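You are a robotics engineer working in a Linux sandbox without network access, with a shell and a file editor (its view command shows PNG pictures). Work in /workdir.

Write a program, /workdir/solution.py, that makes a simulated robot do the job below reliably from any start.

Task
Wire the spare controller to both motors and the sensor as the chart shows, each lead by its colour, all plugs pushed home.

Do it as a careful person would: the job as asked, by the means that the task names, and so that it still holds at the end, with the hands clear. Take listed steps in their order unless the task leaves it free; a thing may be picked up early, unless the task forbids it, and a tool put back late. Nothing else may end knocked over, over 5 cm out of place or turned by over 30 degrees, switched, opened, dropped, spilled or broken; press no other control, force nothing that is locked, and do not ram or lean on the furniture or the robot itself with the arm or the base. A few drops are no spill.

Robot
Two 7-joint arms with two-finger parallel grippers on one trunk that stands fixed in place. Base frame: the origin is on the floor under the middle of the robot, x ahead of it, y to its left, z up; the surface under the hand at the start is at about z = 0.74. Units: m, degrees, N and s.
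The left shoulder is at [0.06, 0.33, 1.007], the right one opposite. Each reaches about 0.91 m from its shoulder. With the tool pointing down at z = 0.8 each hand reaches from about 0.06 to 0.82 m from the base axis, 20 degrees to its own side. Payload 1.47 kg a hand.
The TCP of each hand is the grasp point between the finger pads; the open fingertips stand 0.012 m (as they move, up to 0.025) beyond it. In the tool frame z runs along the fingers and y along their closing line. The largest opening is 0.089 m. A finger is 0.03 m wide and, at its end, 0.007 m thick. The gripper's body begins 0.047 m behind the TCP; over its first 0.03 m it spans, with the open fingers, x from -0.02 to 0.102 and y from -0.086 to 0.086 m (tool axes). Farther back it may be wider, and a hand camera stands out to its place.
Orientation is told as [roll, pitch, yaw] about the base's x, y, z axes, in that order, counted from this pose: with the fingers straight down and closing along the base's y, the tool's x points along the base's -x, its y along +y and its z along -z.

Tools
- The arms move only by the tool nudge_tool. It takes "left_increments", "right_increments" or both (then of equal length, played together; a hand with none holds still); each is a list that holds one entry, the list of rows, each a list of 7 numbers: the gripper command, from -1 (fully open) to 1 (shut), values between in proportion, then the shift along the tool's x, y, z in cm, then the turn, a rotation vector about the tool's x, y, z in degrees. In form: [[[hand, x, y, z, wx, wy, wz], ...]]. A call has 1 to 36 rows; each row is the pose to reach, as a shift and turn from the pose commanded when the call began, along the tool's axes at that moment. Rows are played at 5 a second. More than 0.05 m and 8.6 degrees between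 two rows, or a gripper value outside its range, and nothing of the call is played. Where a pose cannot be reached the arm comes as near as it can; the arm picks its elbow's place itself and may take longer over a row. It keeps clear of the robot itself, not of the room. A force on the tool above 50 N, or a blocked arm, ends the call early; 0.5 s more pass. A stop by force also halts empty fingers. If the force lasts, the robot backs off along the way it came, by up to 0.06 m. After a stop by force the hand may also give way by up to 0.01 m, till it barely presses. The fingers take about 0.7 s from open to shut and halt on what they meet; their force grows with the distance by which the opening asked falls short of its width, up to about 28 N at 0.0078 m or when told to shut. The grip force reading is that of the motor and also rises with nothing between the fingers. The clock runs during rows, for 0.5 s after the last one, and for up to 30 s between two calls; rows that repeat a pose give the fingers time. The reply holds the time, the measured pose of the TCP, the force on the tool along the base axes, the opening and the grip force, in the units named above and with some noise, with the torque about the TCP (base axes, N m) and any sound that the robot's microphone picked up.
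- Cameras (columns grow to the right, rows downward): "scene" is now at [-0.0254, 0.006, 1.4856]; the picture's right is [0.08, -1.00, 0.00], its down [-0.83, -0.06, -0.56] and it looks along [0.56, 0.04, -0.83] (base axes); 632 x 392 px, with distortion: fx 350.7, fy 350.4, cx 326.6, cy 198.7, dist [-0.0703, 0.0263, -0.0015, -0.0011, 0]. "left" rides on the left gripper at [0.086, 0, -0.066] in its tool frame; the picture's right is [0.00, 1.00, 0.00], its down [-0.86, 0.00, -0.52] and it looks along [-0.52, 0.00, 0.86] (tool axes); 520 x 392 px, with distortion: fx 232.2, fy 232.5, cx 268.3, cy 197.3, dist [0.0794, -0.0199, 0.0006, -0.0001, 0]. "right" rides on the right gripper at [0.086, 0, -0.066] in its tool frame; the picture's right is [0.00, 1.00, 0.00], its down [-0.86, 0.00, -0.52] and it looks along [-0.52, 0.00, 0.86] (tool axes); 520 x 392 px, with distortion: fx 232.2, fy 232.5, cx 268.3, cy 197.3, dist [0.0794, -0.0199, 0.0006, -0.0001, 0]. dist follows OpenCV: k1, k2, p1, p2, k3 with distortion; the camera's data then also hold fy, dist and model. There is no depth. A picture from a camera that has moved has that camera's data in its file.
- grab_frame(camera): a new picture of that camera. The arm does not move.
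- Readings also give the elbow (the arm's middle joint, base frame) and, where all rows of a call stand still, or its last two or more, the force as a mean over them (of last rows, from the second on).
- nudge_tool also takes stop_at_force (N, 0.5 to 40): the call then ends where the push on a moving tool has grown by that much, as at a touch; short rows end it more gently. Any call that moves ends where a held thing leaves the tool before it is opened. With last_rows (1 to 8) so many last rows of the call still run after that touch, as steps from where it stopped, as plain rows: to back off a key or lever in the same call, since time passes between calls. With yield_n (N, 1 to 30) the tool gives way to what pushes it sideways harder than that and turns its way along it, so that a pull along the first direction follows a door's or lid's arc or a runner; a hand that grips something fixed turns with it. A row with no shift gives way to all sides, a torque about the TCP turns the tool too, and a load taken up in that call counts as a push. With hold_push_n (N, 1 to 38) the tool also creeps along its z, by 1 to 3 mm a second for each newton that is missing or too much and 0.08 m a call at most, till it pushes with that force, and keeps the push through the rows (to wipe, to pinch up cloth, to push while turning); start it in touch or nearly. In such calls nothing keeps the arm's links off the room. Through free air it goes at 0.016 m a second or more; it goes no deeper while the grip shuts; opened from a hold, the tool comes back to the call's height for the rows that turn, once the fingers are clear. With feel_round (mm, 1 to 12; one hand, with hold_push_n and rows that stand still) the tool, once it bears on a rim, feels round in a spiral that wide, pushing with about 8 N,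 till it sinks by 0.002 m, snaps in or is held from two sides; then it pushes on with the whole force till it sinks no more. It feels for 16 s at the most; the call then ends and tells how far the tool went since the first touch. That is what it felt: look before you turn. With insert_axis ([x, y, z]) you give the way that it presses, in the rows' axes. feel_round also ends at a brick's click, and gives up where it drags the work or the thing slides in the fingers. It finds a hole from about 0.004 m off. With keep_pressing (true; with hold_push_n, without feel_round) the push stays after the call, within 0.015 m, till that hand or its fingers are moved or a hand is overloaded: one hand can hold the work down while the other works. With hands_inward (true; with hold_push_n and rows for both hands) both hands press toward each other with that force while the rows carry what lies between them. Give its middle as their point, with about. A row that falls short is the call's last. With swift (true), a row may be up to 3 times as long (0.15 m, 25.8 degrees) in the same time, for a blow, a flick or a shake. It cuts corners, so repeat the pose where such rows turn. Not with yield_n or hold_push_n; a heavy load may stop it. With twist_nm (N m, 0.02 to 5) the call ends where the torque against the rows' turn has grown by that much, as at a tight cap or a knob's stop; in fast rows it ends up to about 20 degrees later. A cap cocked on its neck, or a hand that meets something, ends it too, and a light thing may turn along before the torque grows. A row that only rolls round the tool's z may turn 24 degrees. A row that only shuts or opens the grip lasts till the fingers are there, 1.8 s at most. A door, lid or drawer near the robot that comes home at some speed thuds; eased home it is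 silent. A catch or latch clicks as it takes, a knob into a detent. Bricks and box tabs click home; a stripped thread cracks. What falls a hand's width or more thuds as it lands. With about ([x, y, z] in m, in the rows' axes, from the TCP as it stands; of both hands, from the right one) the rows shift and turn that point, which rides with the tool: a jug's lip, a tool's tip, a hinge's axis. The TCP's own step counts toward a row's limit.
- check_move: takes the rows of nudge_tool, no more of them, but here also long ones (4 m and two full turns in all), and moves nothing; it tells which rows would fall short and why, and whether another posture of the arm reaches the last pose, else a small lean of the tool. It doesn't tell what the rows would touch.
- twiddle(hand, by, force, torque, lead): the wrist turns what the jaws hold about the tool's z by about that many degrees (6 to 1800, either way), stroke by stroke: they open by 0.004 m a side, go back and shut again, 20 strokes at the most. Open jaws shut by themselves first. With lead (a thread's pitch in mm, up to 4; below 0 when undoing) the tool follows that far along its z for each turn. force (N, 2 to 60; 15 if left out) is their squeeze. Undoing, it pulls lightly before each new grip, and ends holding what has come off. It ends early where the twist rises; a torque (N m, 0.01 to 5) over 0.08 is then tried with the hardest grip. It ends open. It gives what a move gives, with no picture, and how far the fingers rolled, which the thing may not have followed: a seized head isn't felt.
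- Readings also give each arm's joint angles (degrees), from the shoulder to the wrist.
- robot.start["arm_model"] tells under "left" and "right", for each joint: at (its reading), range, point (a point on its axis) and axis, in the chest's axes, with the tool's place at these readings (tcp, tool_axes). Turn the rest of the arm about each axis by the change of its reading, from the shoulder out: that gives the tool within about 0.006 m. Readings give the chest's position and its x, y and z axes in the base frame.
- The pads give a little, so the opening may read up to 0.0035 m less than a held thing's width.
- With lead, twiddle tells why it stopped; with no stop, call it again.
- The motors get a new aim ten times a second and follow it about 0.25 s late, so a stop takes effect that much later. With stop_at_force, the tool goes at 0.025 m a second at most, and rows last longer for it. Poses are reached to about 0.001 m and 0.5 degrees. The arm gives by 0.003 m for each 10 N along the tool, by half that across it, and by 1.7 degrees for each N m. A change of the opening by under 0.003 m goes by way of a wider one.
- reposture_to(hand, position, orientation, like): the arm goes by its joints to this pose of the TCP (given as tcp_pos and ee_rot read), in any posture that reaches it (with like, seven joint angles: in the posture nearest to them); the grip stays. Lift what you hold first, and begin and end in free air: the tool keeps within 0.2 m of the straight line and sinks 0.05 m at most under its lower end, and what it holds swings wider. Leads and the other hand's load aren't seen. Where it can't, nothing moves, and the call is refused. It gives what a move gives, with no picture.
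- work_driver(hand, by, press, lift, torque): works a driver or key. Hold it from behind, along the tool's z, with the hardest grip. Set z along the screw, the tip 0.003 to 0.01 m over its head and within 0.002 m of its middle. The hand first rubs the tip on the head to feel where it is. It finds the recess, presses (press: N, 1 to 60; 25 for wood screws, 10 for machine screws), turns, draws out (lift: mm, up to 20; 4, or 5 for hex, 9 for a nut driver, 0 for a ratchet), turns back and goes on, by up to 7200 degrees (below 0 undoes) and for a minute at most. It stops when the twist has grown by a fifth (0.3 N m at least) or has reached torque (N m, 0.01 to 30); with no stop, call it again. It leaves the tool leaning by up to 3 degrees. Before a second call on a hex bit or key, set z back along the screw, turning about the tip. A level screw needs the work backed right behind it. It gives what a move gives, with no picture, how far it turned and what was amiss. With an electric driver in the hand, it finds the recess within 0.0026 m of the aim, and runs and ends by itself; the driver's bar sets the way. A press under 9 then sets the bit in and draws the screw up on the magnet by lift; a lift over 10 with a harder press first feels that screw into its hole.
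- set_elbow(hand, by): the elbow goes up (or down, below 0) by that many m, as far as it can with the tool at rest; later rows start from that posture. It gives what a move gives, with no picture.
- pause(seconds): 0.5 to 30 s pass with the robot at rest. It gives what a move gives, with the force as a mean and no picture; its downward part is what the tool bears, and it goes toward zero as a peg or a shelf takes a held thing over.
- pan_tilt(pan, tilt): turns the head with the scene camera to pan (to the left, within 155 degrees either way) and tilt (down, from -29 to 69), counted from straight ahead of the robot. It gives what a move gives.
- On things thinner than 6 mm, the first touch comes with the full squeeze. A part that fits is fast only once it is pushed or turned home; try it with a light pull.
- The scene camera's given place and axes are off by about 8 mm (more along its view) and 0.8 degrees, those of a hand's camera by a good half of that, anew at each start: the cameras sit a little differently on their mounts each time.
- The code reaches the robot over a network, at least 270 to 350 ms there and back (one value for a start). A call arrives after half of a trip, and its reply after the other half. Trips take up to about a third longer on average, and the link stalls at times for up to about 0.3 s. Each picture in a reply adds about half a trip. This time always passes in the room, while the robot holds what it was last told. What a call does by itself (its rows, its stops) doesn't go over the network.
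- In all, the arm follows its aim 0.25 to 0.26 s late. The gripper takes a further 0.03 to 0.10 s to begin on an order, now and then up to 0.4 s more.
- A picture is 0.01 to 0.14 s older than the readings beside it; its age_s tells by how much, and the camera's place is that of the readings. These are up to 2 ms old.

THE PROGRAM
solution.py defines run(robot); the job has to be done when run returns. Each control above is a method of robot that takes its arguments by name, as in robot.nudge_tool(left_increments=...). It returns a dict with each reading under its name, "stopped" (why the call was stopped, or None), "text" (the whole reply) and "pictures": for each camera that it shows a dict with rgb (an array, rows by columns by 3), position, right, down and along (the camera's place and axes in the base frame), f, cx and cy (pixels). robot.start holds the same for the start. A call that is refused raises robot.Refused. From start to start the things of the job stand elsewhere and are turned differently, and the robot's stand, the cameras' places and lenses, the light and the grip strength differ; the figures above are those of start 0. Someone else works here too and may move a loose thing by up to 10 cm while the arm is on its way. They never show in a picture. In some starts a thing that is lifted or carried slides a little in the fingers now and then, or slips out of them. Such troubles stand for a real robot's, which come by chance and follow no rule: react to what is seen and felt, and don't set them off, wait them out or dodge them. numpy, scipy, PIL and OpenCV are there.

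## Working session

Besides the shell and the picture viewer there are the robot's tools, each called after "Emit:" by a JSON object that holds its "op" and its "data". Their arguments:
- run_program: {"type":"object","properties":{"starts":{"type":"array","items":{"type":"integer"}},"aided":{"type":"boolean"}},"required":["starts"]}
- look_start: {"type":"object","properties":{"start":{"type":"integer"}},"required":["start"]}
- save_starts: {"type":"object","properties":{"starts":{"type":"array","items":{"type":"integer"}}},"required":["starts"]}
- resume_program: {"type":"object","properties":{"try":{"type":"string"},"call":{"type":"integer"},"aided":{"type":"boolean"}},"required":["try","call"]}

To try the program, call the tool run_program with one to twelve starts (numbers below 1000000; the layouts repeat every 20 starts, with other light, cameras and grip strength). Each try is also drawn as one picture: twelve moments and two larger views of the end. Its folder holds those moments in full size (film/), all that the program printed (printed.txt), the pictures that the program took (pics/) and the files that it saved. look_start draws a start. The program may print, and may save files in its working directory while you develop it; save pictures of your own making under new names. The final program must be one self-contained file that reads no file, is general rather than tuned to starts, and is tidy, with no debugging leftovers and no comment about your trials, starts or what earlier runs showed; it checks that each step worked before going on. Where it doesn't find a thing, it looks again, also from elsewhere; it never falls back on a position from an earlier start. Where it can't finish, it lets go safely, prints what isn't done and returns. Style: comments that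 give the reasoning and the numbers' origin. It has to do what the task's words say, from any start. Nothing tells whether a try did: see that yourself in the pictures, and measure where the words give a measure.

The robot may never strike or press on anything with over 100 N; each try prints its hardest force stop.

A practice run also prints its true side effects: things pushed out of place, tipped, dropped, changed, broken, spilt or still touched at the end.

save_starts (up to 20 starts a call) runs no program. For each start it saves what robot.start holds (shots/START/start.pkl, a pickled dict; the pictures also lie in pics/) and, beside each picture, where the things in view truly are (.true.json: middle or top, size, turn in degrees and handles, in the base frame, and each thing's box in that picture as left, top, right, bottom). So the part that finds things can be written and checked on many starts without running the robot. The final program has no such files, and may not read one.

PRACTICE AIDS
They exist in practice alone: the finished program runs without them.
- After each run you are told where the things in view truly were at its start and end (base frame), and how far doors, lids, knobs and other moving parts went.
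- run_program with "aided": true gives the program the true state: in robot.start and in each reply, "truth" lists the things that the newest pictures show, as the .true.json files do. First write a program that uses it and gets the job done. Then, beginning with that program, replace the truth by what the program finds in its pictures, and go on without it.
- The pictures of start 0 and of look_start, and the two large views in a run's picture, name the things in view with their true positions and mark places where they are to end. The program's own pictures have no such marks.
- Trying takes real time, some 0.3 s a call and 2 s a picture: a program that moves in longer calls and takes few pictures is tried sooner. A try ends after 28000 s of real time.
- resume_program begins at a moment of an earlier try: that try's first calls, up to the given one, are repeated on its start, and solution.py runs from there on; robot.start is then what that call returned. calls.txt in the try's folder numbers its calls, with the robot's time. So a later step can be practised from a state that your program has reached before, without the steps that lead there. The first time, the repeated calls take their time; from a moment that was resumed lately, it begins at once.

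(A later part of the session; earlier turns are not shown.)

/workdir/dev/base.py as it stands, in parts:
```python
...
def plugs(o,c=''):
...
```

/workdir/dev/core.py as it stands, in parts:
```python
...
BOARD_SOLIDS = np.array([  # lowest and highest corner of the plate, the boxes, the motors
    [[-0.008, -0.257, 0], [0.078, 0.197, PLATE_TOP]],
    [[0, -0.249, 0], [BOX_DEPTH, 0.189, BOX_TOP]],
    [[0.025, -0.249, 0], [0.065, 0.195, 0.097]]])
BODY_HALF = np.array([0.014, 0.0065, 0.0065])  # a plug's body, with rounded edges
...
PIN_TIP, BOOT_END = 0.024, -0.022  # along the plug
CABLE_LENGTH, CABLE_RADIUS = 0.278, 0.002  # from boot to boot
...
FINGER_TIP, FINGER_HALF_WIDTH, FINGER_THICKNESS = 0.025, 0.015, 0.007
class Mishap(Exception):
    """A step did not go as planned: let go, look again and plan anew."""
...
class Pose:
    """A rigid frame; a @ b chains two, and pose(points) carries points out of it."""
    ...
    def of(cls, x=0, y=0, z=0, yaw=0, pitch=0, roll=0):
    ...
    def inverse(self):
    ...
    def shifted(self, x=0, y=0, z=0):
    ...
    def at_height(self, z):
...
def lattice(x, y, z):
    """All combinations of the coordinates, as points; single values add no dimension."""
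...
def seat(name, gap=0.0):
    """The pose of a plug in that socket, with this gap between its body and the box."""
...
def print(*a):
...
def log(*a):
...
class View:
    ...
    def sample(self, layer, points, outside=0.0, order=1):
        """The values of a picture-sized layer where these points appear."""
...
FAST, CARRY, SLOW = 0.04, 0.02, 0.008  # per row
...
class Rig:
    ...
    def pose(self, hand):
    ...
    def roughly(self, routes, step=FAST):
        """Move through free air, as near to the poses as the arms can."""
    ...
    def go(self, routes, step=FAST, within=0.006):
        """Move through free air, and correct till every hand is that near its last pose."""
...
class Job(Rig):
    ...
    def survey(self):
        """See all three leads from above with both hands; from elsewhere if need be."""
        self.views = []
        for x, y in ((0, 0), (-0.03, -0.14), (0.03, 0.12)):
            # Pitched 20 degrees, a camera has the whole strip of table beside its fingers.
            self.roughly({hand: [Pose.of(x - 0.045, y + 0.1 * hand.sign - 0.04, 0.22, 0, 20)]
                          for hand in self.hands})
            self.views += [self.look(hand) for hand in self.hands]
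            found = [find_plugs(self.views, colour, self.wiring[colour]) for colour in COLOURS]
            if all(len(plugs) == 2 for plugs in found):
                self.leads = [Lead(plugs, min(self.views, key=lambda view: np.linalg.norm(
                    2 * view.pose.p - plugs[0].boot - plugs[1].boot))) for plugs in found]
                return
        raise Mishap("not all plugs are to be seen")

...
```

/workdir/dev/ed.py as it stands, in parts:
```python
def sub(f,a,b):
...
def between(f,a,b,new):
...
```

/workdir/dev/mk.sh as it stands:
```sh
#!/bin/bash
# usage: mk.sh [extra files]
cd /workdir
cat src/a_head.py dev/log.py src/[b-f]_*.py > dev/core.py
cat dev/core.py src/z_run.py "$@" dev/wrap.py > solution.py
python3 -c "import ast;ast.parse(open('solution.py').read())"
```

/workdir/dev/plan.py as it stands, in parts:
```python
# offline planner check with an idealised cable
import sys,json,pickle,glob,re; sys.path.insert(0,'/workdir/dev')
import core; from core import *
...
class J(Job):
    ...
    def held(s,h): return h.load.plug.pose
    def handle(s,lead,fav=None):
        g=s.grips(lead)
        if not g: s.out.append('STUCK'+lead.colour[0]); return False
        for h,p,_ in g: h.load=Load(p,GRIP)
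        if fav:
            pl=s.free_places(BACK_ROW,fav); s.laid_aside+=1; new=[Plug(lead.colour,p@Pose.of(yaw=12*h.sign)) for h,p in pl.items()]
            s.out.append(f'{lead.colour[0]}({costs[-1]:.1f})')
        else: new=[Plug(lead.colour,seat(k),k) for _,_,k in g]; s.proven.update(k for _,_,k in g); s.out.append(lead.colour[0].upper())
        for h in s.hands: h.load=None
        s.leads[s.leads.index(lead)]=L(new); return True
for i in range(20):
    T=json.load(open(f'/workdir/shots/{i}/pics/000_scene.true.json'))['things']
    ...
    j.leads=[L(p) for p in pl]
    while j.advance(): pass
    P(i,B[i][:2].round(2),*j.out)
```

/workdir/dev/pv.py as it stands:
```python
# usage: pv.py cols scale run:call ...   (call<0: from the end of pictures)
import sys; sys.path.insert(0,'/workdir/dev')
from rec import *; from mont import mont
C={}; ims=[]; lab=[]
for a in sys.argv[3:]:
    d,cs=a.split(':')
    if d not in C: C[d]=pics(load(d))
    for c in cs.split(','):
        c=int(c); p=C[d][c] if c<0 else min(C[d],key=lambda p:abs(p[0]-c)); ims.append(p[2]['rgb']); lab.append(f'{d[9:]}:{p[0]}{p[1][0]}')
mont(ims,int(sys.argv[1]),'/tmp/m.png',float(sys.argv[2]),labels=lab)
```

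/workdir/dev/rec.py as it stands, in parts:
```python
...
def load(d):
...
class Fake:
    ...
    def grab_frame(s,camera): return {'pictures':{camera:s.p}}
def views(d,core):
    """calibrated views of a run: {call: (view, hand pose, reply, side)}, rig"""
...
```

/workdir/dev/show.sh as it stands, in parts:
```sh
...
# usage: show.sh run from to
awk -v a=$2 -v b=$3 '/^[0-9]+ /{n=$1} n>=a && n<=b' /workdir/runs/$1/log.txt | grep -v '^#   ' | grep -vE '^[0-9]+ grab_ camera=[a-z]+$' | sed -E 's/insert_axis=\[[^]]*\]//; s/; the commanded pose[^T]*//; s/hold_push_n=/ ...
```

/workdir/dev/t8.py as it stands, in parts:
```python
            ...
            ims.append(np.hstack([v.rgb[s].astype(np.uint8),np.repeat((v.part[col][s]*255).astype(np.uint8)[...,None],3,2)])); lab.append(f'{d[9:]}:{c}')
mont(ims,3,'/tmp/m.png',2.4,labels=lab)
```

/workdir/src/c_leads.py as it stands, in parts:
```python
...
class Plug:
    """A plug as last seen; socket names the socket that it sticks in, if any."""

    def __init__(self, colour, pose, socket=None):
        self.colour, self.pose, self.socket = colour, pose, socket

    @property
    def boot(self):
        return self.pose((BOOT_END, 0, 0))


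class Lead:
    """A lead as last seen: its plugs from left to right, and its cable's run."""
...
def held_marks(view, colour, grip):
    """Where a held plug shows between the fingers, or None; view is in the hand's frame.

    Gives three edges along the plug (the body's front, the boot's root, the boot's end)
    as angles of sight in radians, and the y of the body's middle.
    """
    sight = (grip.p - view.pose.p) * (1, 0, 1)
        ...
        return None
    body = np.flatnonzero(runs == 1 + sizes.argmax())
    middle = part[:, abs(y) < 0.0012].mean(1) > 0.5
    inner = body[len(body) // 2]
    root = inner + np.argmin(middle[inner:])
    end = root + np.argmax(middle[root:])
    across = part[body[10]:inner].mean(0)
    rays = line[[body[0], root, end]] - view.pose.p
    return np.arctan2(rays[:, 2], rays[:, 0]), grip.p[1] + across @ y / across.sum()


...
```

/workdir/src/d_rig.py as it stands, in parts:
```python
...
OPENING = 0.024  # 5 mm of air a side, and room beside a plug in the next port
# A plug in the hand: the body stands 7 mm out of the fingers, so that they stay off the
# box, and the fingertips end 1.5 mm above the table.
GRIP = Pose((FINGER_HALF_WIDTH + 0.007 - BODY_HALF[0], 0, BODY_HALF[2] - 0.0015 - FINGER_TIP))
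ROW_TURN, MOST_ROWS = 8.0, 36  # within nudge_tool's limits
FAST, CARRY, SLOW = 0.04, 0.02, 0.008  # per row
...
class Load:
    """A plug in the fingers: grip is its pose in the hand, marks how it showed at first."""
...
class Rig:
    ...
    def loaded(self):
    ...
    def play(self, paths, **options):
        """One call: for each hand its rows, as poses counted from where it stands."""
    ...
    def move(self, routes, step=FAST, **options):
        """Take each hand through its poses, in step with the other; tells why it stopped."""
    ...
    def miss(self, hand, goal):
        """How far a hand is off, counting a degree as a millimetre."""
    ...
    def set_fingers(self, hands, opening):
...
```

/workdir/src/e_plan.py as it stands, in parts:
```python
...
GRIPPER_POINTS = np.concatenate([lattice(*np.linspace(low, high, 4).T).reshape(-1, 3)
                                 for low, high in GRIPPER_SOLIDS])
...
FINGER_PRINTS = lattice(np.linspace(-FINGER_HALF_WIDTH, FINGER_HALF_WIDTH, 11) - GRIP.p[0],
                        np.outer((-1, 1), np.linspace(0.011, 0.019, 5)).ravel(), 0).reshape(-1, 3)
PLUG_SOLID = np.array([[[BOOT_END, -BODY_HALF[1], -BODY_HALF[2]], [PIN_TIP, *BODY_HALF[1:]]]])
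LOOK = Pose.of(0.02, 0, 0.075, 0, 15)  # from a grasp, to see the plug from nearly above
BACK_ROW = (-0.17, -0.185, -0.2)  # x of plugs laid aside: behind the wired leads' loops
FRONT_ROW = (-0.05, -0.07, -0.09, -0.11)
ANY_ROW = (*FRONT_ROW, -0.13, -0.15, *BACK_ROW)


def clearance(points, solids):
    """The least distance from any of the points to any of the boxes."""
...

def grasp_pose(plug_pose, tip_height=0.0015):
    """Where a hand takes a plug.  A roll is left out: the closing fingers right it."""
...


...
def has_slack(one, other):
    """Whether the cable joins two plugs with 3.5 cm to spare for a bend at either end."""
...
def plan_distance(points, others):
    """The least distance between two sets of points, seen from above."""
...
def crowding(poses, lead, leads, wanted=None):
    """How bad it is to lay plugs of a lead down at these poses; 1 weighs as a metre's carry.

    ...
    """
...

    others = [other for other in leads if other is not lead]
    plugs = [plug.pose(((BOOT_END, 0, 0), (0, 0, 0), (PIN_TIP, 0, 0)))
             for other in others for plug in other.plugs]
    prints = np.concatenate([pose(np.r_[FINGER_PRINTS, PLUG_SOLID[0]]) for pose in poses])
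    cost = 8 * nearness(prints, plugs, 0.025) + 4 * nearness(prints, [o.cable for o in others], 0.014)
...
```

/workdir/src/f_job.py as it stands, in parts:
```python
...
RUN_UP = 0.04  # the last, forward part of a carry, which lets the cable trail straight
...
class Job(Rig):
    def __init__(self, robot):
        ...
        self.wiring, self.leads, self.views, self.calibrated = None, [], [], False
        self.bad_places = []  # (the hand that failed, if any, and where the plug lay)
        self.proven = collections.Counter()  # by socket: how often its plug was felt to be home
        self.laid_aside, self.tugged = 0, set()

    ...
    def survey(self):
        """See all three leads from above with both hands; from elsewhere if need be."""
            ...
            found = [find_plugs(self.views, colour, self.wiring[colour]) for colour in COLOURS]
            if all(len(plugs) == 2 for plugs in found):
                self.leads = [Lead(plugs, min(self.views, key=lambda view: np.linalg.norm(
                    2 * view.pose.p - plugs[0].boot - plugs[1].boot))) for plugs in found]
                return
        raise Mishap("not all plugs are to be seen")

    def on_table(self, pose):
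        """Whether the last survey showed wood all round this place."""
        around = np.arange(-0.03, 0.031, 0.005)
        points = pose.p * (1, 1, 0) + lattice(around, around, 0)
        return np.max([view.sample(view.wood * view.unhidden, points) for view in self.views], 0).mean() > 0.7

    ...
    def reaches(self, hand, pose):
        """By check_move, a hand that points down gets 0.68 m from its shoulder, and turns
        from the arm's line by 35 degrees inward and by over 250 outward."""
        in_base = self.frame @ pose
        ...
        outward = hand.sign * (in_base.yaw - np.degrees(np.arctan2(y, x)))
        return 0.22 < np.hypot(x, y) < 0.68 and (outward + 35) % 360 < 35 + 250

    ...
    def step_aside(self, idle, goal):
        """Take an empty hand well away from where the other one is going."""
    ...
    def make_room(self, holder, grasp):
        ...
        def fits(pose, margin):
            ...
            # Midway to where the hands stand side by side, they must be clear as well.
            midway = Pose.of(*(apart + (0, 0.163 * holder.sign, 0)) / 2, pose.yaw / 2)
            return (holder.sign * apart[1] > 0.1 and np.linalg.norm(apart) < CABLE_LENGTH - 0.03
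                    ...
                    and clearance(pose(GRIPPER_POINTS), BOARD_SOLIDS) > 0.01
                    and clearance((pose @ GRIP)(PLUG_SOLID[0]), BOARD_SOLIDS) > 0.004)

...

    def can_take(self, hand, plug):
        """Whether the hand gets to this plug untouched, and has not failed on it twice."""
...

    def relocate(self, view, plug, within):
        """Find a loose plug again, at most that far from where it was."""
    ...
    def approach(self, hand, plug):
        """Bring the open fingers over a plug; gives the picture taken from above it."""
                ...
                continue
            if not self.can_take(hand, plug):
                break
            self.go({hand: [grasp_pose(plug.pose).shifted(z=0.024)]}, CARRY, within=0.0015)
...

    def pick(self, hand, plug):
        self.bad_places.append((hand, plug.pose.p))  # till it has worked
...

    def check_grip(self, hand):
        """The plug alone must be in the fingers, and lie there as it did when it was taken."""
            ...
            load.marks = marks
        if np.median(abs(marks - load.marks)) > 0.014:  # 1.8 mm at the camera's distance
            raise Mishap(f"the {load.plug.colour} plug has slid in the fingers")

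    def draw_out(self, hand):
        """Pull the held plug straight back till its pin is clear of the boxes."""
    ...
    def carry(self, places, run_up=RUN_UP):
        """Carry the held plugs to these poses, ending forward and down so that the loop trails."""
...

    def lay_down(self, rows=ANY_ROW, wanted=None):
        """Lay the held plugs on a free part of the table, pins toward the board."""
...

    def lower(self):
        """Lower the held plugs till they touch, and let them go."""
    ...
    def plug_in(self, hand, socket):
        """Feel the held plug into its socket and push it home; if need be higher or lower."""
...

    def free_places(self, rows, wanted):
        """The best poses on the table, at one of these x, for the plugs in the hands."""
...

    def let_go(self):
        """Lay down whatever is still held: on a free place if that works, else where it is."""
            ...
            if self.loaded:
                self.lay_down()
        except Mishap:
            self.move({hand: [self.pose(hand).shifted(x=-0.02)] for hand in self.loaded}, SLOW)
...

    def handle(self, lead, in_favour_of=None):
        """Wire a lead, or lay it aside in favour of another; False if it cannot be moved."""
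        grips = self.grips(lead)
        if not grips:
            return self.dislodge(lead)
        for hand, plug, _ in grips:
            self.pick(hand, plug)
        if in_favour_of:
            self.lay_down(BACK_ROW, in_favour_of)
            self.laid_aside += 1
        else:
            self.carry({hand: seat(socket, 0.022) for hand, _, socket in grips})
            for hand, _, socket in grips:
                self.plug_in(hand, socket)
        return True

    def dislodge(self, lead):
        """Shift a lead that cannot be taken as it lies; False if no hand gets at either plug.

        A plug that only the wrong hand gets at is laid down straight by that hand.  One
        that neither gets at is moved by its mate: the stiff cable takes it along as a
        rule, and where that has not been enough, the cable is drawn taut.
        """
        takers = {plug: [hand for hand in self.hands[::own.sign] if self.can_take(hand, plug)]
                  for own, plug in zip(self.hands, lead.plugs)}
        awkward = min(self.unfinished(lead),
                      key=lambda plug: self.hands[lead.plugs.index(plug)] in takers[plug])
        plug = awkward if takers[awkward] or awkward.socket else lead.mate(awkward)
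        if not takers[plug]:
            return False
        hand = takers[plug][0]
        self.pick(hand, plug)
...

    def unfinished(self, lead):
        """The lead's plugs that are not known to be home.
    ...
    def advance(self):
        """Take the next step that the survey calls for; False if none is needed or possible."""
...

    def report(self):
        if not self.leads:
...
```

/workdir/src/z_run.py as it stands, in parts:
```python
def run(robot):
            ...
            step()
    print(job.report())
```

```bash
cd /workdir; grep -E 'marks|slid|INJECT|STATE' runs/015_start40/log.txt | tail -22 | sed -E 's/np.float64//g; s/array//g; s/([0-9]\.[0-9]{4})[0-9]+/\1/g; s/  +/ /g' | cut -c1-110; grep -E 'STATE|Looking|INJECT|place|out of reach' runs/015_start44/log.txt | sed -E "s/'//g; s/ nudge.* ((left|right) hand out of reach), approached as far as the arm can//" | cut -c1-110
```

```text
# STATE {'yellow': [], 'blue': ['yellow']}
# marks left (([-0.6087, -0.7372, -0.7397]), (0.0020)) [ 0.0077 0. -0.0192 0. 0.0995 0. ]
# marks right (([-0.6312, -0.7863, -0.8532]), (0.0019)) [ 0.0084 0. -0.0197 0. -0.1 0. ]
# marks left (([-0.6111, -0.7654, -0.8277]), (0.0018)) [ 0.0077 0.002 -0.0192 0. 0.0995 0. ]
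Looking again: the yellow plug has slid in the fingers.
# STATE {'yellow': [], 'blue': []}
# marks right (([-0.6396, -0.787 , -0.8532]), (0.0009)) [ 0.0075 0. -0.0205 0. 0.3002 0. ]
# marks left (([-0.6156, -0.7777, -0.8415]), (0.0018)) [ 0.0074 0. -0.0198 0. 0.0001 0. ]
INJECT slide 0.0001 port 3
# marks right (([-0.6397, -0.787 , -0.8524]), (0.0010)) [ 0.0076 0.0009 -0.0206 0. 0.3002 0. ]
# marks left (([-0.618 , -0.7745, -0.8359]), (0.0019)) [ 0.0074 0.0018 -0.0198 0. 0.0001 0. ]
# STATE {'blue': []}
# marks right (([-0.6319, -0.791 , -0.8575]), (0.0007)) [ 0.0089 0. -0.0201 0. 0.0003 0. ]
# marks left (([-0.6195, -0.7795, -0.8411]), (0.0017)) [ 0.008 0. -0.0206 0. 0.1998 0. ]
# marks right (([-0.6311, -0.8075, -0.8722]), (0.0015)) [ 0.0089 0.0008 -0.0201 0. 0.0003 0. ]
Looking again: the blue plug has slid in the fingers.
# STATE {'blue': []}
# marks left (([-0.6115, -0.7628, -0.821 ]), (0.0017)) [ 0.008 0. -0.0195 0. -0.0005 0. ]
# marks right (([-0.6333, -0.7935, -0.857 ]), (0.0009)) [ 0.0085 0. -0.0201 0. 0.0001 0. ]
# marks left (([-0.6099, -0.7604, -0.8194]), (0.0021)) [ 0.008 0.0017 -0.0195 0. -0.0005 0. ]
# marks right (([-0.6317, -0.7951, -0.8555]), (0.0016)) [ 0.0085 0.0009 -0.0201 0. 0.0001 0. ]
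# STATE {}
# STATE {red: [blue, red], yellow: [red, blue], blue: [red, yellow]}
INJECT drop right red row 7/8 [-0.047 -0.056  0.036] 1 call 36
Looking again: a held thing left the tool.
# STATE {red: [blue, red], yellow: [red, blue], blue: [red, yellow]}
# place 0.07645
# STATE {red: [blue, red], yellow: [blue, red], blue: [red, yellow]}
# place 0.1949
INJECT drop right red row 5/13 [-0.163 -0.086  0.069] 2 call 82
Looking again: a held thing left the tool.
# place 0.002248
# STATE {red: [blue], yellow: [blue], blue: [yellow]}
# place 0.4203
INJECT drop left blue row 9/22 [-0.125 -0.02   0.07 ] 2 call 116
Looking again: a held thing left the tool.
# place 0.006743
# STATE {red: [blue], yellow: [blue], blue: [yellow, blue]}
# place 0.04253
# STATE {red: [blue], yellow: [blue], blue: [yellow, blue]}
# place 0.1491
# STATE {red: [blue], yellow: [blue], blue: [yellow, blue]}
# place 0.06057
# STATE {red: [blue, red], yellow: [blue, red], blue: [red, yellow, blue]}
# place 0.08635
# STATE {red: [blue], yellow: [blue], blue: [yellow, blue]}
Looking again: the left hand cannot get at the blue plug.
# STATE {red: [blue], yellow: [blue], blue: [yellow, blue]}
Looking again: the left hand cannot get at the blue plug.
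# STATE {red: [blue], yellow: [blue], blue: [yellow, blue]}
Looking again: the left hand cannot get at the blue plug.
# STATE {red: [blue], yellow: [blue], blue: [yellow, blue]}
228: row 5 (row 5: joint 3, 7 at its end (1 is at the shoulder); short by 0.004 m and 2.0 degrees)
Looking again: the right hand does not reach its place.
# STATE {red: [blue], yellow: [blue], blue: [yellow, blue]}
Looking again: the right hand cannot get at the blue plug.
# STATE {red: [blue], yellow: [blue], blue: [yellow, blue]}
Looking again: the right hand cannot get at the blue plug.
# STATE {red: [blue], yellow: [blue], blue: [yellow, blue]}
# place 0.1622
# STATE {red: [blue], yellow: [], blue: []}
# place 3.693
284: row 5 (row 5: the arm is stretched; short by 0.004 m and 0.0 degrees)
# STATE {red: [blue, yellow], yellow: [], blue: [yellow]}
# STATE {red: [blue], blue: []}
332: row 5 (row 5: joint 3, 7 at its end (1 is at the shoulder); short by 0.024 m and 2.0 degrees)
Looking again: the right hand does not reach its place.
# STATE {red: [blue], blue: []}
Looking again: there is no free place on the table.
# place 0.1512
# STATE {red: [blue], blue: []}
Looking again: there is no free place on the table.
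```

```bash
cd /workdir; cat > dev/sv.py <<'E'
# top-down maps of each survey: sv.py run [first last]
import sys; sys.path.insert(0,'/workdir/dev')
import core; from rec import *
from core import lattice
V,rig,t=views(sys.argv[1],core)
L=t.split('\n'); ims=[]; cur=[]
for l in L:
    if 'grab_' in l and 'scene' not in l: cur=(cur+[int(l.split()[0])])[-2:]
    if l.startswith('# STATE') or 'not all plugs' in l:
        P=lattice(np.arange(0.03,-0.33,-0.002),np.arange(0.32,-0.52,-0.002),0.01)
        a=[np.stack([V[c].sample(V[c].rgb[...,k],P) for k in range(3)],-1) for c in cur]
        mid=(V[cur[0]].pose.p[1]+V[cur[1]].pose.p[1])/2
        im=np.ascontiguousarray(np.where(P[...,1:2]>mid,a[0],a[1]).astype(np.uint8)[...,::-1]); cv2.putText(im,str(cur[0]),(3,14),0,0.5,(255,255,255),1); ims.append(im)
if len(sys.argv)>2: ims=ims[int(sys.argv[2]):int(sys.argv[3])]
while len(ims)%3: ims.append(ims[0]*0)
cv2.imwrite('/tmp/m.png',np.vstack([np.hstack(ims[i:i+3]) for i in range(0,len(ims),3)]))
E
python3 dev/sv.py 015_start44
```

```text
(no output)
```

View /tmp/m.png

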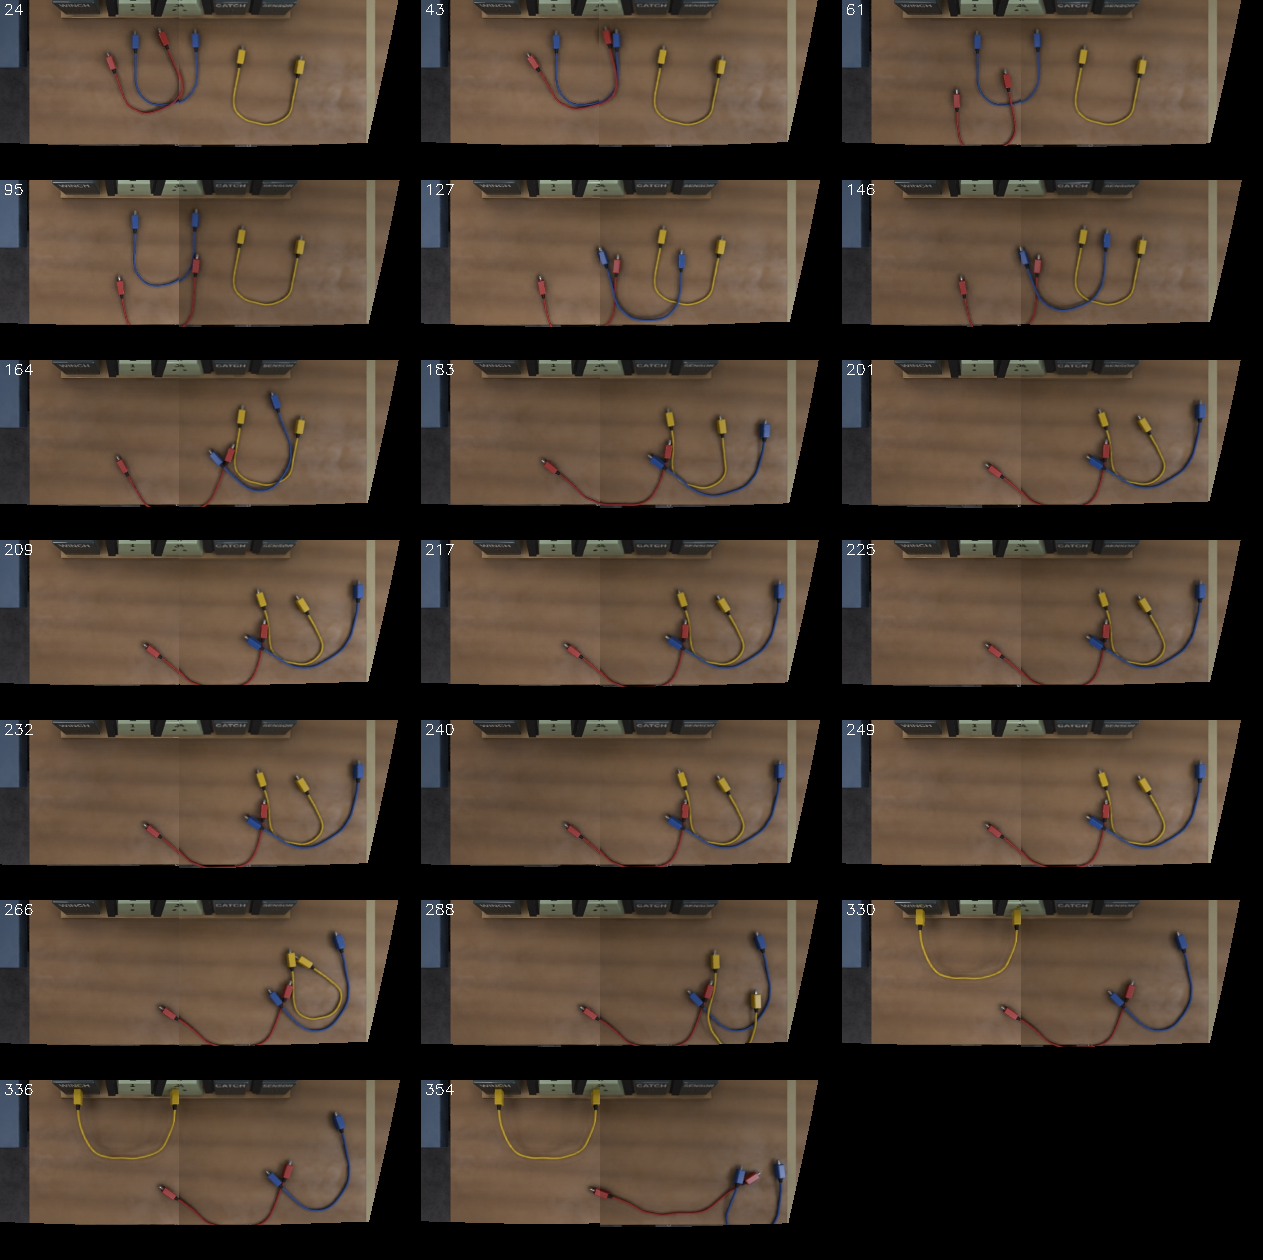

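```bash
cd /workdir; cat > dev/slide.py <<'E'
import pickle,glob,numpy as np,sys
sys.path.insert(0,'/workdir/dev')
from core import Pose
np.set_printoptions(precision=1,suppress=True)
n=0
for f in sorted(glob.glob('/workdir/runs/0*/rec.pkl')):
    if f[14:17] not in sys.argv[1:]: continue
    rec=pickle.load(open(f,'rb'))
    for h in('left','right'):
        first=None; done=False
        for i,(nm,kw,o) in enumerate(rec):
            if 'left_elbow' not in o or 'truth' not in o: continue
            if not 0.011<o[h+'_grip_width']<0.0145: first=None; done=False; continue
            if kw.get('feel_round') and h+'_increments' in kw: done=True
            if done: continue
            H=Pose.of(*o[h+'_tcp_pos'],*o[h+'_ee_rot'][::-1])
            c=[(H.inverse()(t['centre'])*1000,t['tilt']-90+o[h+'_ee_rot'][1]) for t in o['truth'] if 'plug' in t['name']]
            c=[x for x in c if np.linalg.norm(x[0]-(9,0,-20))<12]
            if not c: continue
            if first is None: first=c[0]; n+=1
            d=c[0][0]-first[0]
            if np.hypot(d[0],d[2])>1.8 or abs(c[0][1]-first[1])>3: print(f[14:25],h,i,d,round(c[0][1]-first[1],1)); done=True
print(n,'holds')
E
python3 dev/slide.py 008 009 010 012 015; grep -B3 -E 'blue plug has slid' runs/015_start{40,51}/log.txt | cut -c1-200 | grep -v nudge; grep -B1 -E 'marks (left \(array\(\[-0.6087, -0.7372|right \(array\(\[-0.6319, -0.791 )' runs/015_start40/log.txt | cut -c1-60
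```

```text
009_start24 right 72 [-0.2 -0.1 -1.6] 3.8
009_start24 right 97 [-0.2 -0.3 -1.4] 3.8
009_start24 right 166 [-0.5 -0.8 -0.8] 4.0
010_start32 left 45 [ 0.6  0.6 -1.4] 3.8
010_start32 right 115 [-0.9  0.9 -1.2] 4.8
015_start40 right 284 [-0.4 -0.6 -0.8] 4.1
015_start49 right 147 [-0.2  0.1 -0.7] 3.1
015_start49 right 223 [-0.   0.5 -0.8] 3.1
015_start51 right 248 [ 0.2  0.2 -1.7] 5.0
245 holds
runs/015_start40/log.txt-285 grab_ camera=right T:b[0.526 -0.189 0.778]/0/95
runs/015_start40/log.txt-# marks right (array([-0.6311, -0.8075, -0.8722]), np.float64(0.0015828628323325366)) [ 0.0089  0.0008 -0.0201  0.      0.0003  0.    ]
runs/015_start40/log.txt:Looking again: the blue plug has slid in the fingers.
--
runs/015_start51/log.txt-249 grab_ camera=right T:b[0.476 -0.19 0.777]/0/95
runs/015_start51/log.txt-# marks right (array([-0.613 , -0.7933, -0.86  ]), np.float64(-0.001362494862734895)) [ 0.0078 -0.0005 -0.0202  0.      0.0008  0.    ]
runs/015_start51/log.txt:Looking again: the blue plug has slid in the fingers.
203 grab_ camera=left
# marks left (array([-0.6087, -0.7372, -0.7397]), np.float64
--
274 grab_ camera=right
# marks right (array([-0.6319, -0.791 , -0.8575]), np.float6
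```

```bash
cd /workdir; python3 - <<'E'
import sys; sys.path.insert(0,'dev')
from ed import *
F='src/f_job.py'
between('src/c_leads.py','    middle = part[:, abs(y) < 0.0012]','    return np.arctan2(rays','''    inner = body[len(body) // 2]
    dark = ndimage.binary_opening(part[:, abs(y) < 0.0012].mean(1) < 0.5, np.ones(25))
    root = inner + np.argmax(dark[inner:])  # specks under 2.5 mm are not the boot
    end = root + np.argmin(dark[root:])
    across = part[body[10]:inner].mean(0)
    rays = line[[body[0], root, end]] - view.pose.p
''')
sub(F,'''        if np.median(abs(marks - load.marks)) > 0.014:  # 1.8 mm at the camera's distance
''','''        front, *rear = 0.125 * abs(marks - load.marks)  # the camera's distance
        if front > 0.0025 or min(rear) > 0.004:  # more than feeling round makes up for
''')
E
cat > dev/res.py <<'E'
# res.py run  -> prints python that restores the calibration of that run
import sys,re
t=open(f'/workdir/runs/{sys.argv[1]}/log.txt').read()
l=[x for x in t.split('\n') if x.startswith('# adjust')][-1]
a=[[float(v) for v in x.split()] for x in re.findall(r'\[([^\]]*)\]',l)]
print(f'''
_init = Job.__init__
def _restored(self, robot):
    _init(self, robot)
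    self.frame = Pose.of(*{a[0]}); self.left.mount = Pose.of(*{a[1]}); self.right.mount = Pose.of(*{a[2]})
    self.wiring = {{'red':('port 1','CATCH'),'yellow':('WINCH','port 3'),'blue':('port 4','SENSOR')}}; self.calibrated = True
Job.__init__ = _restored
def tp(j, colour):
    return ' '.join(str((j.frame.inverse()(t['centre'])).round(3)) + f"/{{t['yaw']+90:.0f}}/{{t['tilt']}}" for t in j.reply['truth'] if t['name'] == colour + ' plug')
''')
E
python3 dev/res.py 015_start44 > /tmp/r.py
cat > /tmp/x.py <<'E'
def run(robot):
    j=Job(robot); j.survey(); h=j.right; lead=j.leads[2]
    j.pick(h,lead.plugs[1]); p=j.pose(h)
    j.roughly({j.left:[Pose.of(-0.2,0.2,0.25,-60,-20)]})
    def say(s):
        o=robot.grab_frame(camera='left'); j.reply['truth']=o['truth']; print(s,tp(j,'blue'))
    say('picked')
    for z in (0.12,0.17,0.22,0.27,0.31):
        j.go({h:[p.at_height(z)]},CARRY); say(z)
    print('red',tp(j,'red'),'yellow',tp(j,'yellow'))
    q=Pose((-0.09,-0.36,0.31))
    j.go({h:[q]},CARRY); j.roughly({j.left:[Pose.of(-0.2,-0.02,0.25,-60,-20)]}); say('over')
    for z in (0.25,0.2,0.14,0.08,0.035):
        j.go({h:[q.at_height(z).shifted(y=-0.3*(0.31-z))]},CARRY); say(z)
    j.lower(); say('laid')
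E
bash dev/mk.sh /tmp/r.py /tmp/x.py; python3 dev/t7.py $(ls runs | grep -E '^011') | cut -c1-140
```

```text
(no output)
```

Emit:
{"op": "resume_program", "data": {"try": "015_start44", "call": 126, "aided": true}}

```text
start 44: the program ran to its end; ended at 321 s after 41 calls; force stops 0; side effects: none; picture: runs/016_start44/film.png
truly, at the start (base frame, m): yellow lead middle [0.334, -0.125, 0.743]; yellow plug middle [0.43, -0.081, 0.746], turned -100.0 degrees; yellow plug middle [0.409, -0.199, 0.746], turned -100.0 degrees; red lead middle [0.361, 0.093, 0.744]; red plug middle [0.417, 0.179, 0.746], turned -70.0 degrees; red plug middle [0.465, 0.074, 0.746], turned -66.0 degrees; blue lead middle [0.374, 0.069, 0.743]; blue plug middle [0.459, 0.131, 0.746], turned -89.0 degrees; blue plug middle [0.462, 0.011, 0.746], turned -88.0 degrees
truly, at the end (base frame, m): yellow lead middle [0.334, -0.126, 0.743]; yellow plug middle [0.43, -0.081, 0.746], turned -100.0 degrees; yellow plug middle [0.409, -0.199, 0.746], turned -100.0 degrees; red lead middle [0.266, 0.076, 0.743]; red plug middle [0.328, 0.16, 0.746], turned -81.0 degrees; red plug middle [0.371, 0.01, 0.746], turned -95.0 degrees; blue lead middle [0.307, -0.335, 0.743]; blue plug middle [0.333, -0.23, 0.746], turned -53.0 degrees; blue plug middle [0.429, -0.363, 0.747], turned -78.0 degrees
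picked [-0.125 -0.044  0.007]/17/90 [-0.131 -0.201  0.036]/-1/90
0.12 [-0.126 -0.041  0.009]/20/90 [-0.131 -0.201  0.099]/-1/90
0.17 [-0.132 -0.04   0.008]/78/86 [-0.131 -0.201  0.149]/-1/90
0.22 [-0.138 -0.048  0.011]/140/71 [-0.131 -0.201  0.198]/-1/90
0.27 [-0.152 -0.058  0.017]/171/47 [-0.131 -0.201  0.249]/-1/90
0.31 [-0.243 -0.21   0.023]/150/4 [-0.131 -0.201  0.289]/-1/90
red [-0.184  0.079  0.006]/9/90 [-0.141 -0.071  0.006]/-5/90 yellow [-0.082 -0.162  0.006]/-10/90 [-0.103 -0.28   0.006]/-10/90
over [-0.178 -0.302  0.022]/152/23 [-0.082 -0.361  0.289]/0/90
0.25 [-0.184 -0.312  0.013]/152/61 [-0.082 -0.378  0.229]/0/90
0.2 [-0.186 -0.316  0.007]/159/87 [-0.083 -0.394  0.179]/0/90
0.14 [-0.186 -0.315  0.006]/50/90 [-0.082 -0.411  0.118]/0/90
0.08 [-0.179 -0.311  0.006]/37/90 [-0.084 -0.429  0.059]/0/90
0.035 [-0.179 -0.311  0.006]/37/90 [-0.082 -0.443  0.014]/0/90
laid [-0.179 -0.311  0.006]/37/90 [-0.083 -0.444  0.007]/12/89
real time 64
```

```bash
cd /workdir; grep -B4 'do not get down' runs/015_start52/log.txt | grep -v grab_ | sed -E 's/; the commanded pose[^T]*//; s/the force on the tool changed by as much as was asked/FORCE/' | cut -c1-190; C=$(grep -B4 'do not get down' runs/015_start52/log.txt | grep grab_ | awk '{print $1}' | paste -sd,); python3 dev/pv.py 3 0.85 015_start52:$C
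```

```text
# near [ 0.4133  0.0545  0.746   6.6465 -0.7999  2.3903] 0.9404
# beside False
100 nudge stop_at_force=4 t=193.1 L[0.4056 0.0541 0.7702][0.1 -0.4 6.5]F[-0.3 0.1 1.1]w0.0241 stopped in row 7 (left hand): FORCET:r[0.389 0.085 0.747]/-4/89
Looking again: the fingers do not get down beside the blue plug.
--
# near [ 0.4135  0.0545  0.7457  6.353  -0.6561 -0.5207] 0.9405
# beside False
112 nudge stop_at_force=4 t=222.6 L[0.404 0.0546 0.7703][-0.1 0.2 6.5]F[-0.2 -0.2 1.0]w0.0241 stopped in row 8 (left hand): FORCE
Looking again: the fingers do not get down beside the blue plug.
--
# near [ 0.4138  0.0545  0.7458  6.3949 -0.8461 -0.5954] 0.9437
# beside False
131 nudge stop_at_force=4 t=273.3 R[0.4042 0.0531 0.7703][0.1 -0.2 6.5]F[0.4 -0.7 0.4]w0.0244 stopped in row 8 (right hand): FORCE
Looking again: the fingers do not get down beside the blue plug.
```

View /tmp/m.png

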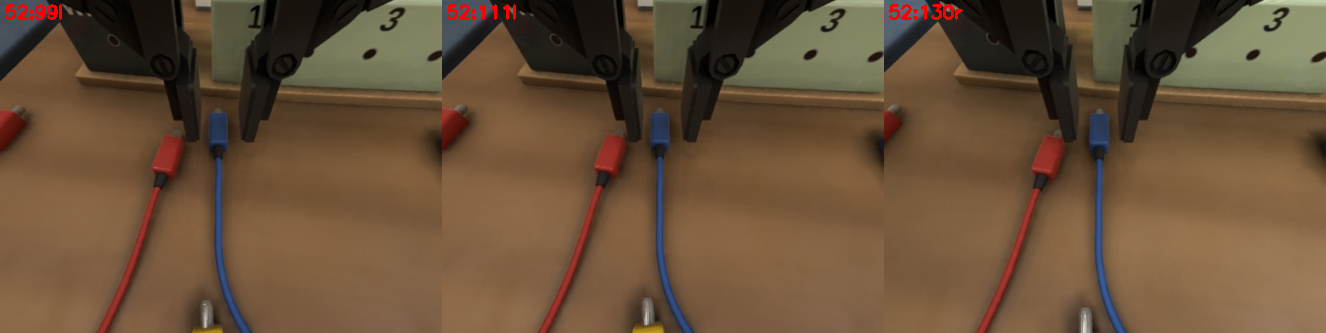

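```bash
cd /workdir; python3 - <<'E'
import sys; sys.path.insert(0,'dev')
from ed import *
F='src/f_job.py'; E='src/e_plan.py'
between(E,'PLUG_SOLID =','LOOK =','''PLUG_SOLIDS = np.array([[-BODY_HALF, BODY_HALF],  # the body; the boot and the pin
                        [(BOOT_END, -0.003, -0.003), (PIN_TIP, 0.003, 0.003)]])
PLUG_AXIS = lattice((BOOT_END, 0, PIN_TIP), 0, 0)
''')
sub(E,'''    plugs = [plug.pose(((BOOT_END, 0, 0), (0, 0, 0), (PIN_TIP, 0, 0)))
             for other in others for plug in other.plugs]
''','''    plugs = [plug.pose(PLUG_AXIS) for other in others for plug in other.plugs]
''')
sub(E,'FINGER_PRINTS, PLUG_SOLID[0]]','FINGER_PRINTS, PLUG_AXIS]')
sub(F,'(pose @ GRIP)(PLUG_SOLID[0]), BOARD_SOLIDS) > 0.004','(pose @ GRIP)(PLUG_AXIS), BOARD_SOLIDS) > 0.006')
sub(F,'by 35 degrees inward','by 25 degrees inward'); sub(F,'(outward + 35) % 360 < 35 + 250','(outward + 25) % 360 < 25 + 250')
between(F,'    def can_take(self','    def relocate(','''    def can_take(self, hand, plug, margin=0.002):
        """Whether the hand gets to this plug untouched, and has not failed on it twice."""
        grasp = grasp_pose(plug.pose)
        prints = plug.pose(FINGER_PRINTS)
        others = [other for lead in self.leads for other in lead.plugs if other is not plug]
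        failures = sum(failed is hand and np.linalg.norm(place - plug.pose.p) < 0.01
                       for failed, place in self.bad_places)
        return (plug.seen and failures < 2 and self.reaches(hand, grasp)
                and clearance(grasp(GRIPPER_POINTS), BOARD_SOLIDS) > 0.001 + margin
                and all(clearance(other.pose.inverse()(prints), PLUG_SOLIDS) > margin
                        for other in others))

''')
sub(F,'if not self.can_take(hand, plug):\n                break','if not self.can_take(hand, plug, margin=0):\n                break')
between(F,'    def pick(self','    def check_grip(','''    def grasp(self, hand, plug):
        above = self.approach(hand, plug)
        # With a cable under a finger, grip the plug higher than the cable is thick.
        prints = plug.pose(FINGER_PRINTS) * (1, 1, 0) + (0, 0, CABLE_RADIUS)
        cable_beside = np.sum(above.sample(sum(above.part.values()), prints) > 0.5) > 2
        grasp = grasp_pose(plug.pose, TIP_HEIGHT + 2 * CABLE_RADIUS * cable_beside)
        log("beside", cable_beside)
        if self.miss(hand, grasp.at_height(self.pose(hand).p[2])) > 0.002:
            self.go({hand: [grasp.shifted(z=0.02)]}, SLOW, within=0.0015)
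        if self.move({hand: [grasp]}, 0.004, stop_at_force=4):
            # Something lies close by: try with 2 mm of air a side.
            self.play({hand: [Pose((0, 0, 0.002))] * 2})
            self.set_fingers([hand], 2 * (BODY_HALF[1] + 0.002))
            if self.move({hand: [grasp]}, 0.001, stop_at_force=4):
                self.play({hand: [Pose((0, 0, 0.001))] * 2})
        if self.pose(hand).p[2] - FINGER_TIP > plug.pose.p[2] + 0.0015:  # about half the body
            raise Mishap(f"the fingers do not get down beside the {plug.colour} plug")
        self.set_fingers([hand], 0)
        hand.load = Load(plug, self.pose(hand).inverse() @ plug.pose)
        self.check_grip(hand)

    def pick(self, hand, plug):
        """Take a plug from the table or out of its socket."""
        try:
            self.grasp(hand, plug)
        except Mishap:
            self.bad_places.append((hand, plug.pose.p))
            raise
        if plug.socket:
            self.draw_out(hand)
        else:
            self.go({hand: [self.pose(hand).shifted(z=0.03)]}, SLOW)

''')
sub('src/d_rig.py','''# A plug in the hand: the body stands 7 mm out of the fingers, so that they stay off the
# box, and the fingertips end 1.5 mm above the table.
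GRIP = Pose((FINGER_HALF_WIDTH + 0.007 - BODY_HALF[0], 0, BODY_HALF[2] - 0.0015 - FINGER_TIP))
''','''TIP_HEIGHT = 0.0015  # of the fingertips above the table, when they take a plug
# A plug in the hand: the body stands 7 mm out of the fingers, so that they stay off the box.
GRIP = Pose((FINGER_HALF_WIDTH + 0.007 - BODY_HALF[0], 0, BODY_HALF[2] - TIP_HEIGHT - FINGER_TIP))
''')
sub(E,'tip_height=0.0015','tip_height=TIP_HEIGHT')
between(F,'    def lay_down(self','    def lower(','''    def lay_down(self, places):
        self.carry({hand: place.shifted(z=0.008) for hand, place in places.items()})
        self.lower()

''')
between(F,'    def free_places(self','    def let_go(','''    def best_places(self, options, lead, wanted=None):
        """Of these ways to lay down the held plugs, each {hand: pose}, the nearest free one."""
        origin = np.mean([self.held(hand).p[:2] for hand in self.loaded], 0)
        shunned = [place for _, place in self.bad_places]

        def cost(places):
            points = np.array([place.p for place in places.values()])
            return (crowding(list(places.values()), lead, self.leads, wanted)
                    + np.linalg.norm(points[:, :2].mean(0) - origin)
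                    + (plan_distance(points, shunned) < 0.04))

        options = [places for places in options if all(
            self.reaches(hand, place) and self.reaches(hand, place.shifted(x=-RUN_UP))
            and self.on_table(place) for hand, place in places.items())]
        if not options:
            raise Mishap("there is no free place on the table")
        log("place", min(map(cost, options)))
        return min(options, key=cost)

    def put_away(self, rows=ANY_ROW, wanted=None):
        """Lay the held plugs on a free part of the table, at one of these x, pins forward."""
        hand = self.loaded[0]
        lead = next(lead for lead in self.leads if hand.load.plug in lead.plugs)
        if len(self.loaded) == 2:
            options = [dict(zip(self.hands, pair)) for pair in table_places(rows, HAND_SPAN)]
        else:  # laid across its mate, a plug would wind the cable into a loop
            mate = lead.mate(hand.load.plug).pose
            side = 1 if self.held(hand).p[1] > mate.p[1] else -1
            options = [{hand: place} for place, _ in table_places(rows, 0)
                       if side * (place.p[1] - mate.p[1]) > 0.08 and has_slack(place, mate)]
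        self.lay_down(self.best_places(options, lead, wanted))

    def hoist(self, hand, lead, rows, wanted):
        """Lift a lead clear by one plug and lay it down elsewhere; dragged, it hooks others."""
        index = lead.plugs.index(hand.load.plug)

        def above(pose, z):  # for the mate to hang over that place
            return Pose((pose.p[0] + HANG_BEHIND, pose.p[1], z)) @ hand.load.grip.inverse()

        options = [dict(zip(self.hands, pair)) for pair in table_places(rows, 0.14)
                   if self.reaches(hand, pair[index])
                   and self.reaches(hand, above(pair[1 - index], 0))]
        pair = list(self.best_places(options, lead, wanted).values())
        self.step_aside(self.other(hand), max((*pair, *(plug.pose for plug in lead.plugs)),
                                              key=lambda pose: -hand.sign * pose.p[1]))
        clear = HANG_BELOW + 0.05
        if self.move({hand: [above(lead.plugs[1 - index].pose, clear)]}, SLOW, stop_at_force=5):
            raise Mishap(f"the {lead.colour} lead is caught")
        self.roughly({hand: [above(pair[1 - index], z) for z in (clear, HANG_BELOW - 0.02)]
                      + [pair[index].shifted(z=0.02) @ hand.load.grip.inverse()]}, SLOW)
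        self.lower()

''')
sub(F,'                self.lay_down()\n        except','                self.put_away()\n        except')
between(F,'    def handle(self','    def unfinished(','''    def handle(self, lead, in_favour_of=None):
        """Wire a lead, or lay it aside in favour of another; False if it cannot be moved."""
        grips = self.grips(lead)
        if not grips:
            return self.dislodge(lead, BACK_ROW if in_favour_of else ANY_ROW, in_favour_of)
        for hand, plug, _ in grips:
            self.pick(hand, plug)
        if in_favour_of:
            self.put_away(BACK_ROW, in_favour_of)
            self.laid_aside += 1
        else:
            self.carry({hand: seat(socket, 0.022) for hand, _, socket in grips})
            for hand, _, socket in grips:
                self.plug_in(hand, socket)
        return True

    def dislodge(self, lead, rows, wanted):
        """Shift a lead that cannot be taken as it lies; False if no hand gets at either plug."""
        options = [(hand, plug) for hands in (self.hands, self.hands[::-1])
                   for hand, plug in zip(hands, lead.plugs) if self.can_take(hand, plug)]
        if not (options and lead.loose):
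            return False
        hand, plug = min(options, key=lambda option: bool(option[1].socket))
        self.pick(hand, plug)
        if lead.mate(plug).socket:
            self.put_away()
        else:
            self.hoist(hand, lead, rows, wanted)
        return True

''')
sub(F,'self.laid_aside, self.tugged = 0, set()','self.laid_aside = 0')
sub(F,'# (the hand that failed, if any, and where the plug lay)','# (hand, where the plug lay that it failed to take)')
sub(E,'FRONT_ROW = (-0.05, -0.07, -0.09, -0.11)\nANY_ROW = (*FRONT_ROW, -0.13, -0.15, *BACK_ROW)\n','''ANY_ROW = (-0.05, -0.07, -0.09, -0.11, -0.13, -0.15, *BACK_ROW)
HAND_SPAN = 0.17  # between hands side by side; their bodies touch at 0.126
HANG_BEHIND, HANG_BELOW = 0.10, 0.29  # the tip of a dangling plug, from its mate held level


def table_places(rows, span):
    """Poses for a left and a right plug that far apart, all along these rows."""
    return [[Pose((x, y + side * span / 2, BODY_HALF[2])) for side in (1, -1)]
            for x in rows for y in np.arange(-0.4, 0.25, 0.01)]
''')
sub(F,'(0, 0.163 * holder.sign, 0)','(0, 0.163 * holder.sign, 0)')
sub('src/c_leads.py','''    """A plug as last seen; socket names the socket that it sticks in, if any."""

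    def __init__(self, colour, pose, socket=None):
        self.colour, self.pose, self.socket = colour, pose, socket
''','''    """A plug as last seen, or else as guessed; socket names the one that it sticks in."""

    def __init__(self, colour, pose, socket=None, seen=True):
        self.colour, self.pose, self.socket, self.seen = colour, pose, socket, seen
''')
between(F,'            if all(len(plugs) == 2 for plugs in found):','    def on_table(','''            if all(len(plugs) == 2 for plugs in found):
                break
        self.leads = []
        for plugs in filter(None, found):
            if len(plugs) == 1:  # the mate is buried or hangs over the edge, somewhere behind
                plugs.append(Plug(plugs[0].colour, plugs[0].pose @ Pose((-0.1, 0, 0)), seen=False))
            middle = (plugs[0].boot + plugs[1].boot) / 2
            nearest = np.argmin([np.linalg.norm(view.pose.p - middle) for view in self.views])
            self.leads.append(Lead(plugs, self.views[nearest]))

''')
between(F,'    def report(self',None,'''    def missing(self):
        """What is still to be done, by the last survey."""
        if not self.wiring:
            return ["the chart is not read, and no lead is wired"]
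        home = [plug.socket for lead in self.leads for plug in lead.plugs
                if plug not in self.unfinished(lead)]
        return [f"no {colour} plug is home in {socket}" for colour, sockets in self.wiring.items()
                for socket in sockets if socket not in home]
''')
sub('src/z_run.py','    print(job.report())\n','''    missing = job.missing()
    print(f"Not done: {'; '.join(missing)}." if missing else "All six plugs are home.")
''')
sub('src/z_run.py','range(20)','range(30)')
sub('dev/plan.py',"pl=s.free_places(BACK_ROW,fav)","pl=s.best_places([dict(zip(s.hands,p)) for p in table_places(BACK_ROW,HAND_SPAN)],lead,fav)")
sub('dev/plan.py',"    while j.advance(): pass","    j.out.append(str([round(1000*min(clearance(o.pose.inverse()(p.pose(FINGER_PRINTS)),PLUG_SOLIDS) for k in j.leads for o in k.plugs if o is not p)) for l in j.leads for p in l.plugs if not j.can_take(j.hands[l.plugs.index(p)],p,0.008)]))\n    while j.advance(): pass")
E
bash dev/mk.sh; python3 dev/plan.py | grep -vE '\[\] b\(0.[23]\) R Y B'
```

```text
1 [0.46 0.03] [] B y(0.0) R Y
2 [0.56 0.03] [] b(0.1) R Y B
3 [0.46 0.03] [] y(3.5) B R Y
4 [0.51 0.08] [] b(0.1) R Y B
5 [0.51 0.08] [] b(0.1) R Y B
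6 [ 0.51 -0.02] [] y(0.1) B R Y
7 [0.56 0.08] [] b(0.1) R Y B
8 [0.46 0.13] [] b(0.1) R Y B
9 [ 0.46 -0.07] [] b(3.6) Y B R
10 [0.46 0.03] [] b(0.1) R Y B
11 [0.51 0.03] [5] y(0.1) B STUCKr STUCKr Y STUCKr
12 [ 0.46 -0.02] [] b(1.1) y(1.0) R Y B
13 [ 0.56 -0.02] [] B y(0.1) R Y
14 [0.46 0.03] [] y(2.0) B y(0.1) R Y
15 [ 0.51 -0.02] [] b(0.1) R Y B
16 [0.51 0.08] [] b(0.4) R Y B
17 [0.46 0.03] [] b(0.1) R Y B
18 [ 0.51 -0.02] [] b(0.1) R Y B
19 [0.56 0.03] [] b(0.1) R Y B
```

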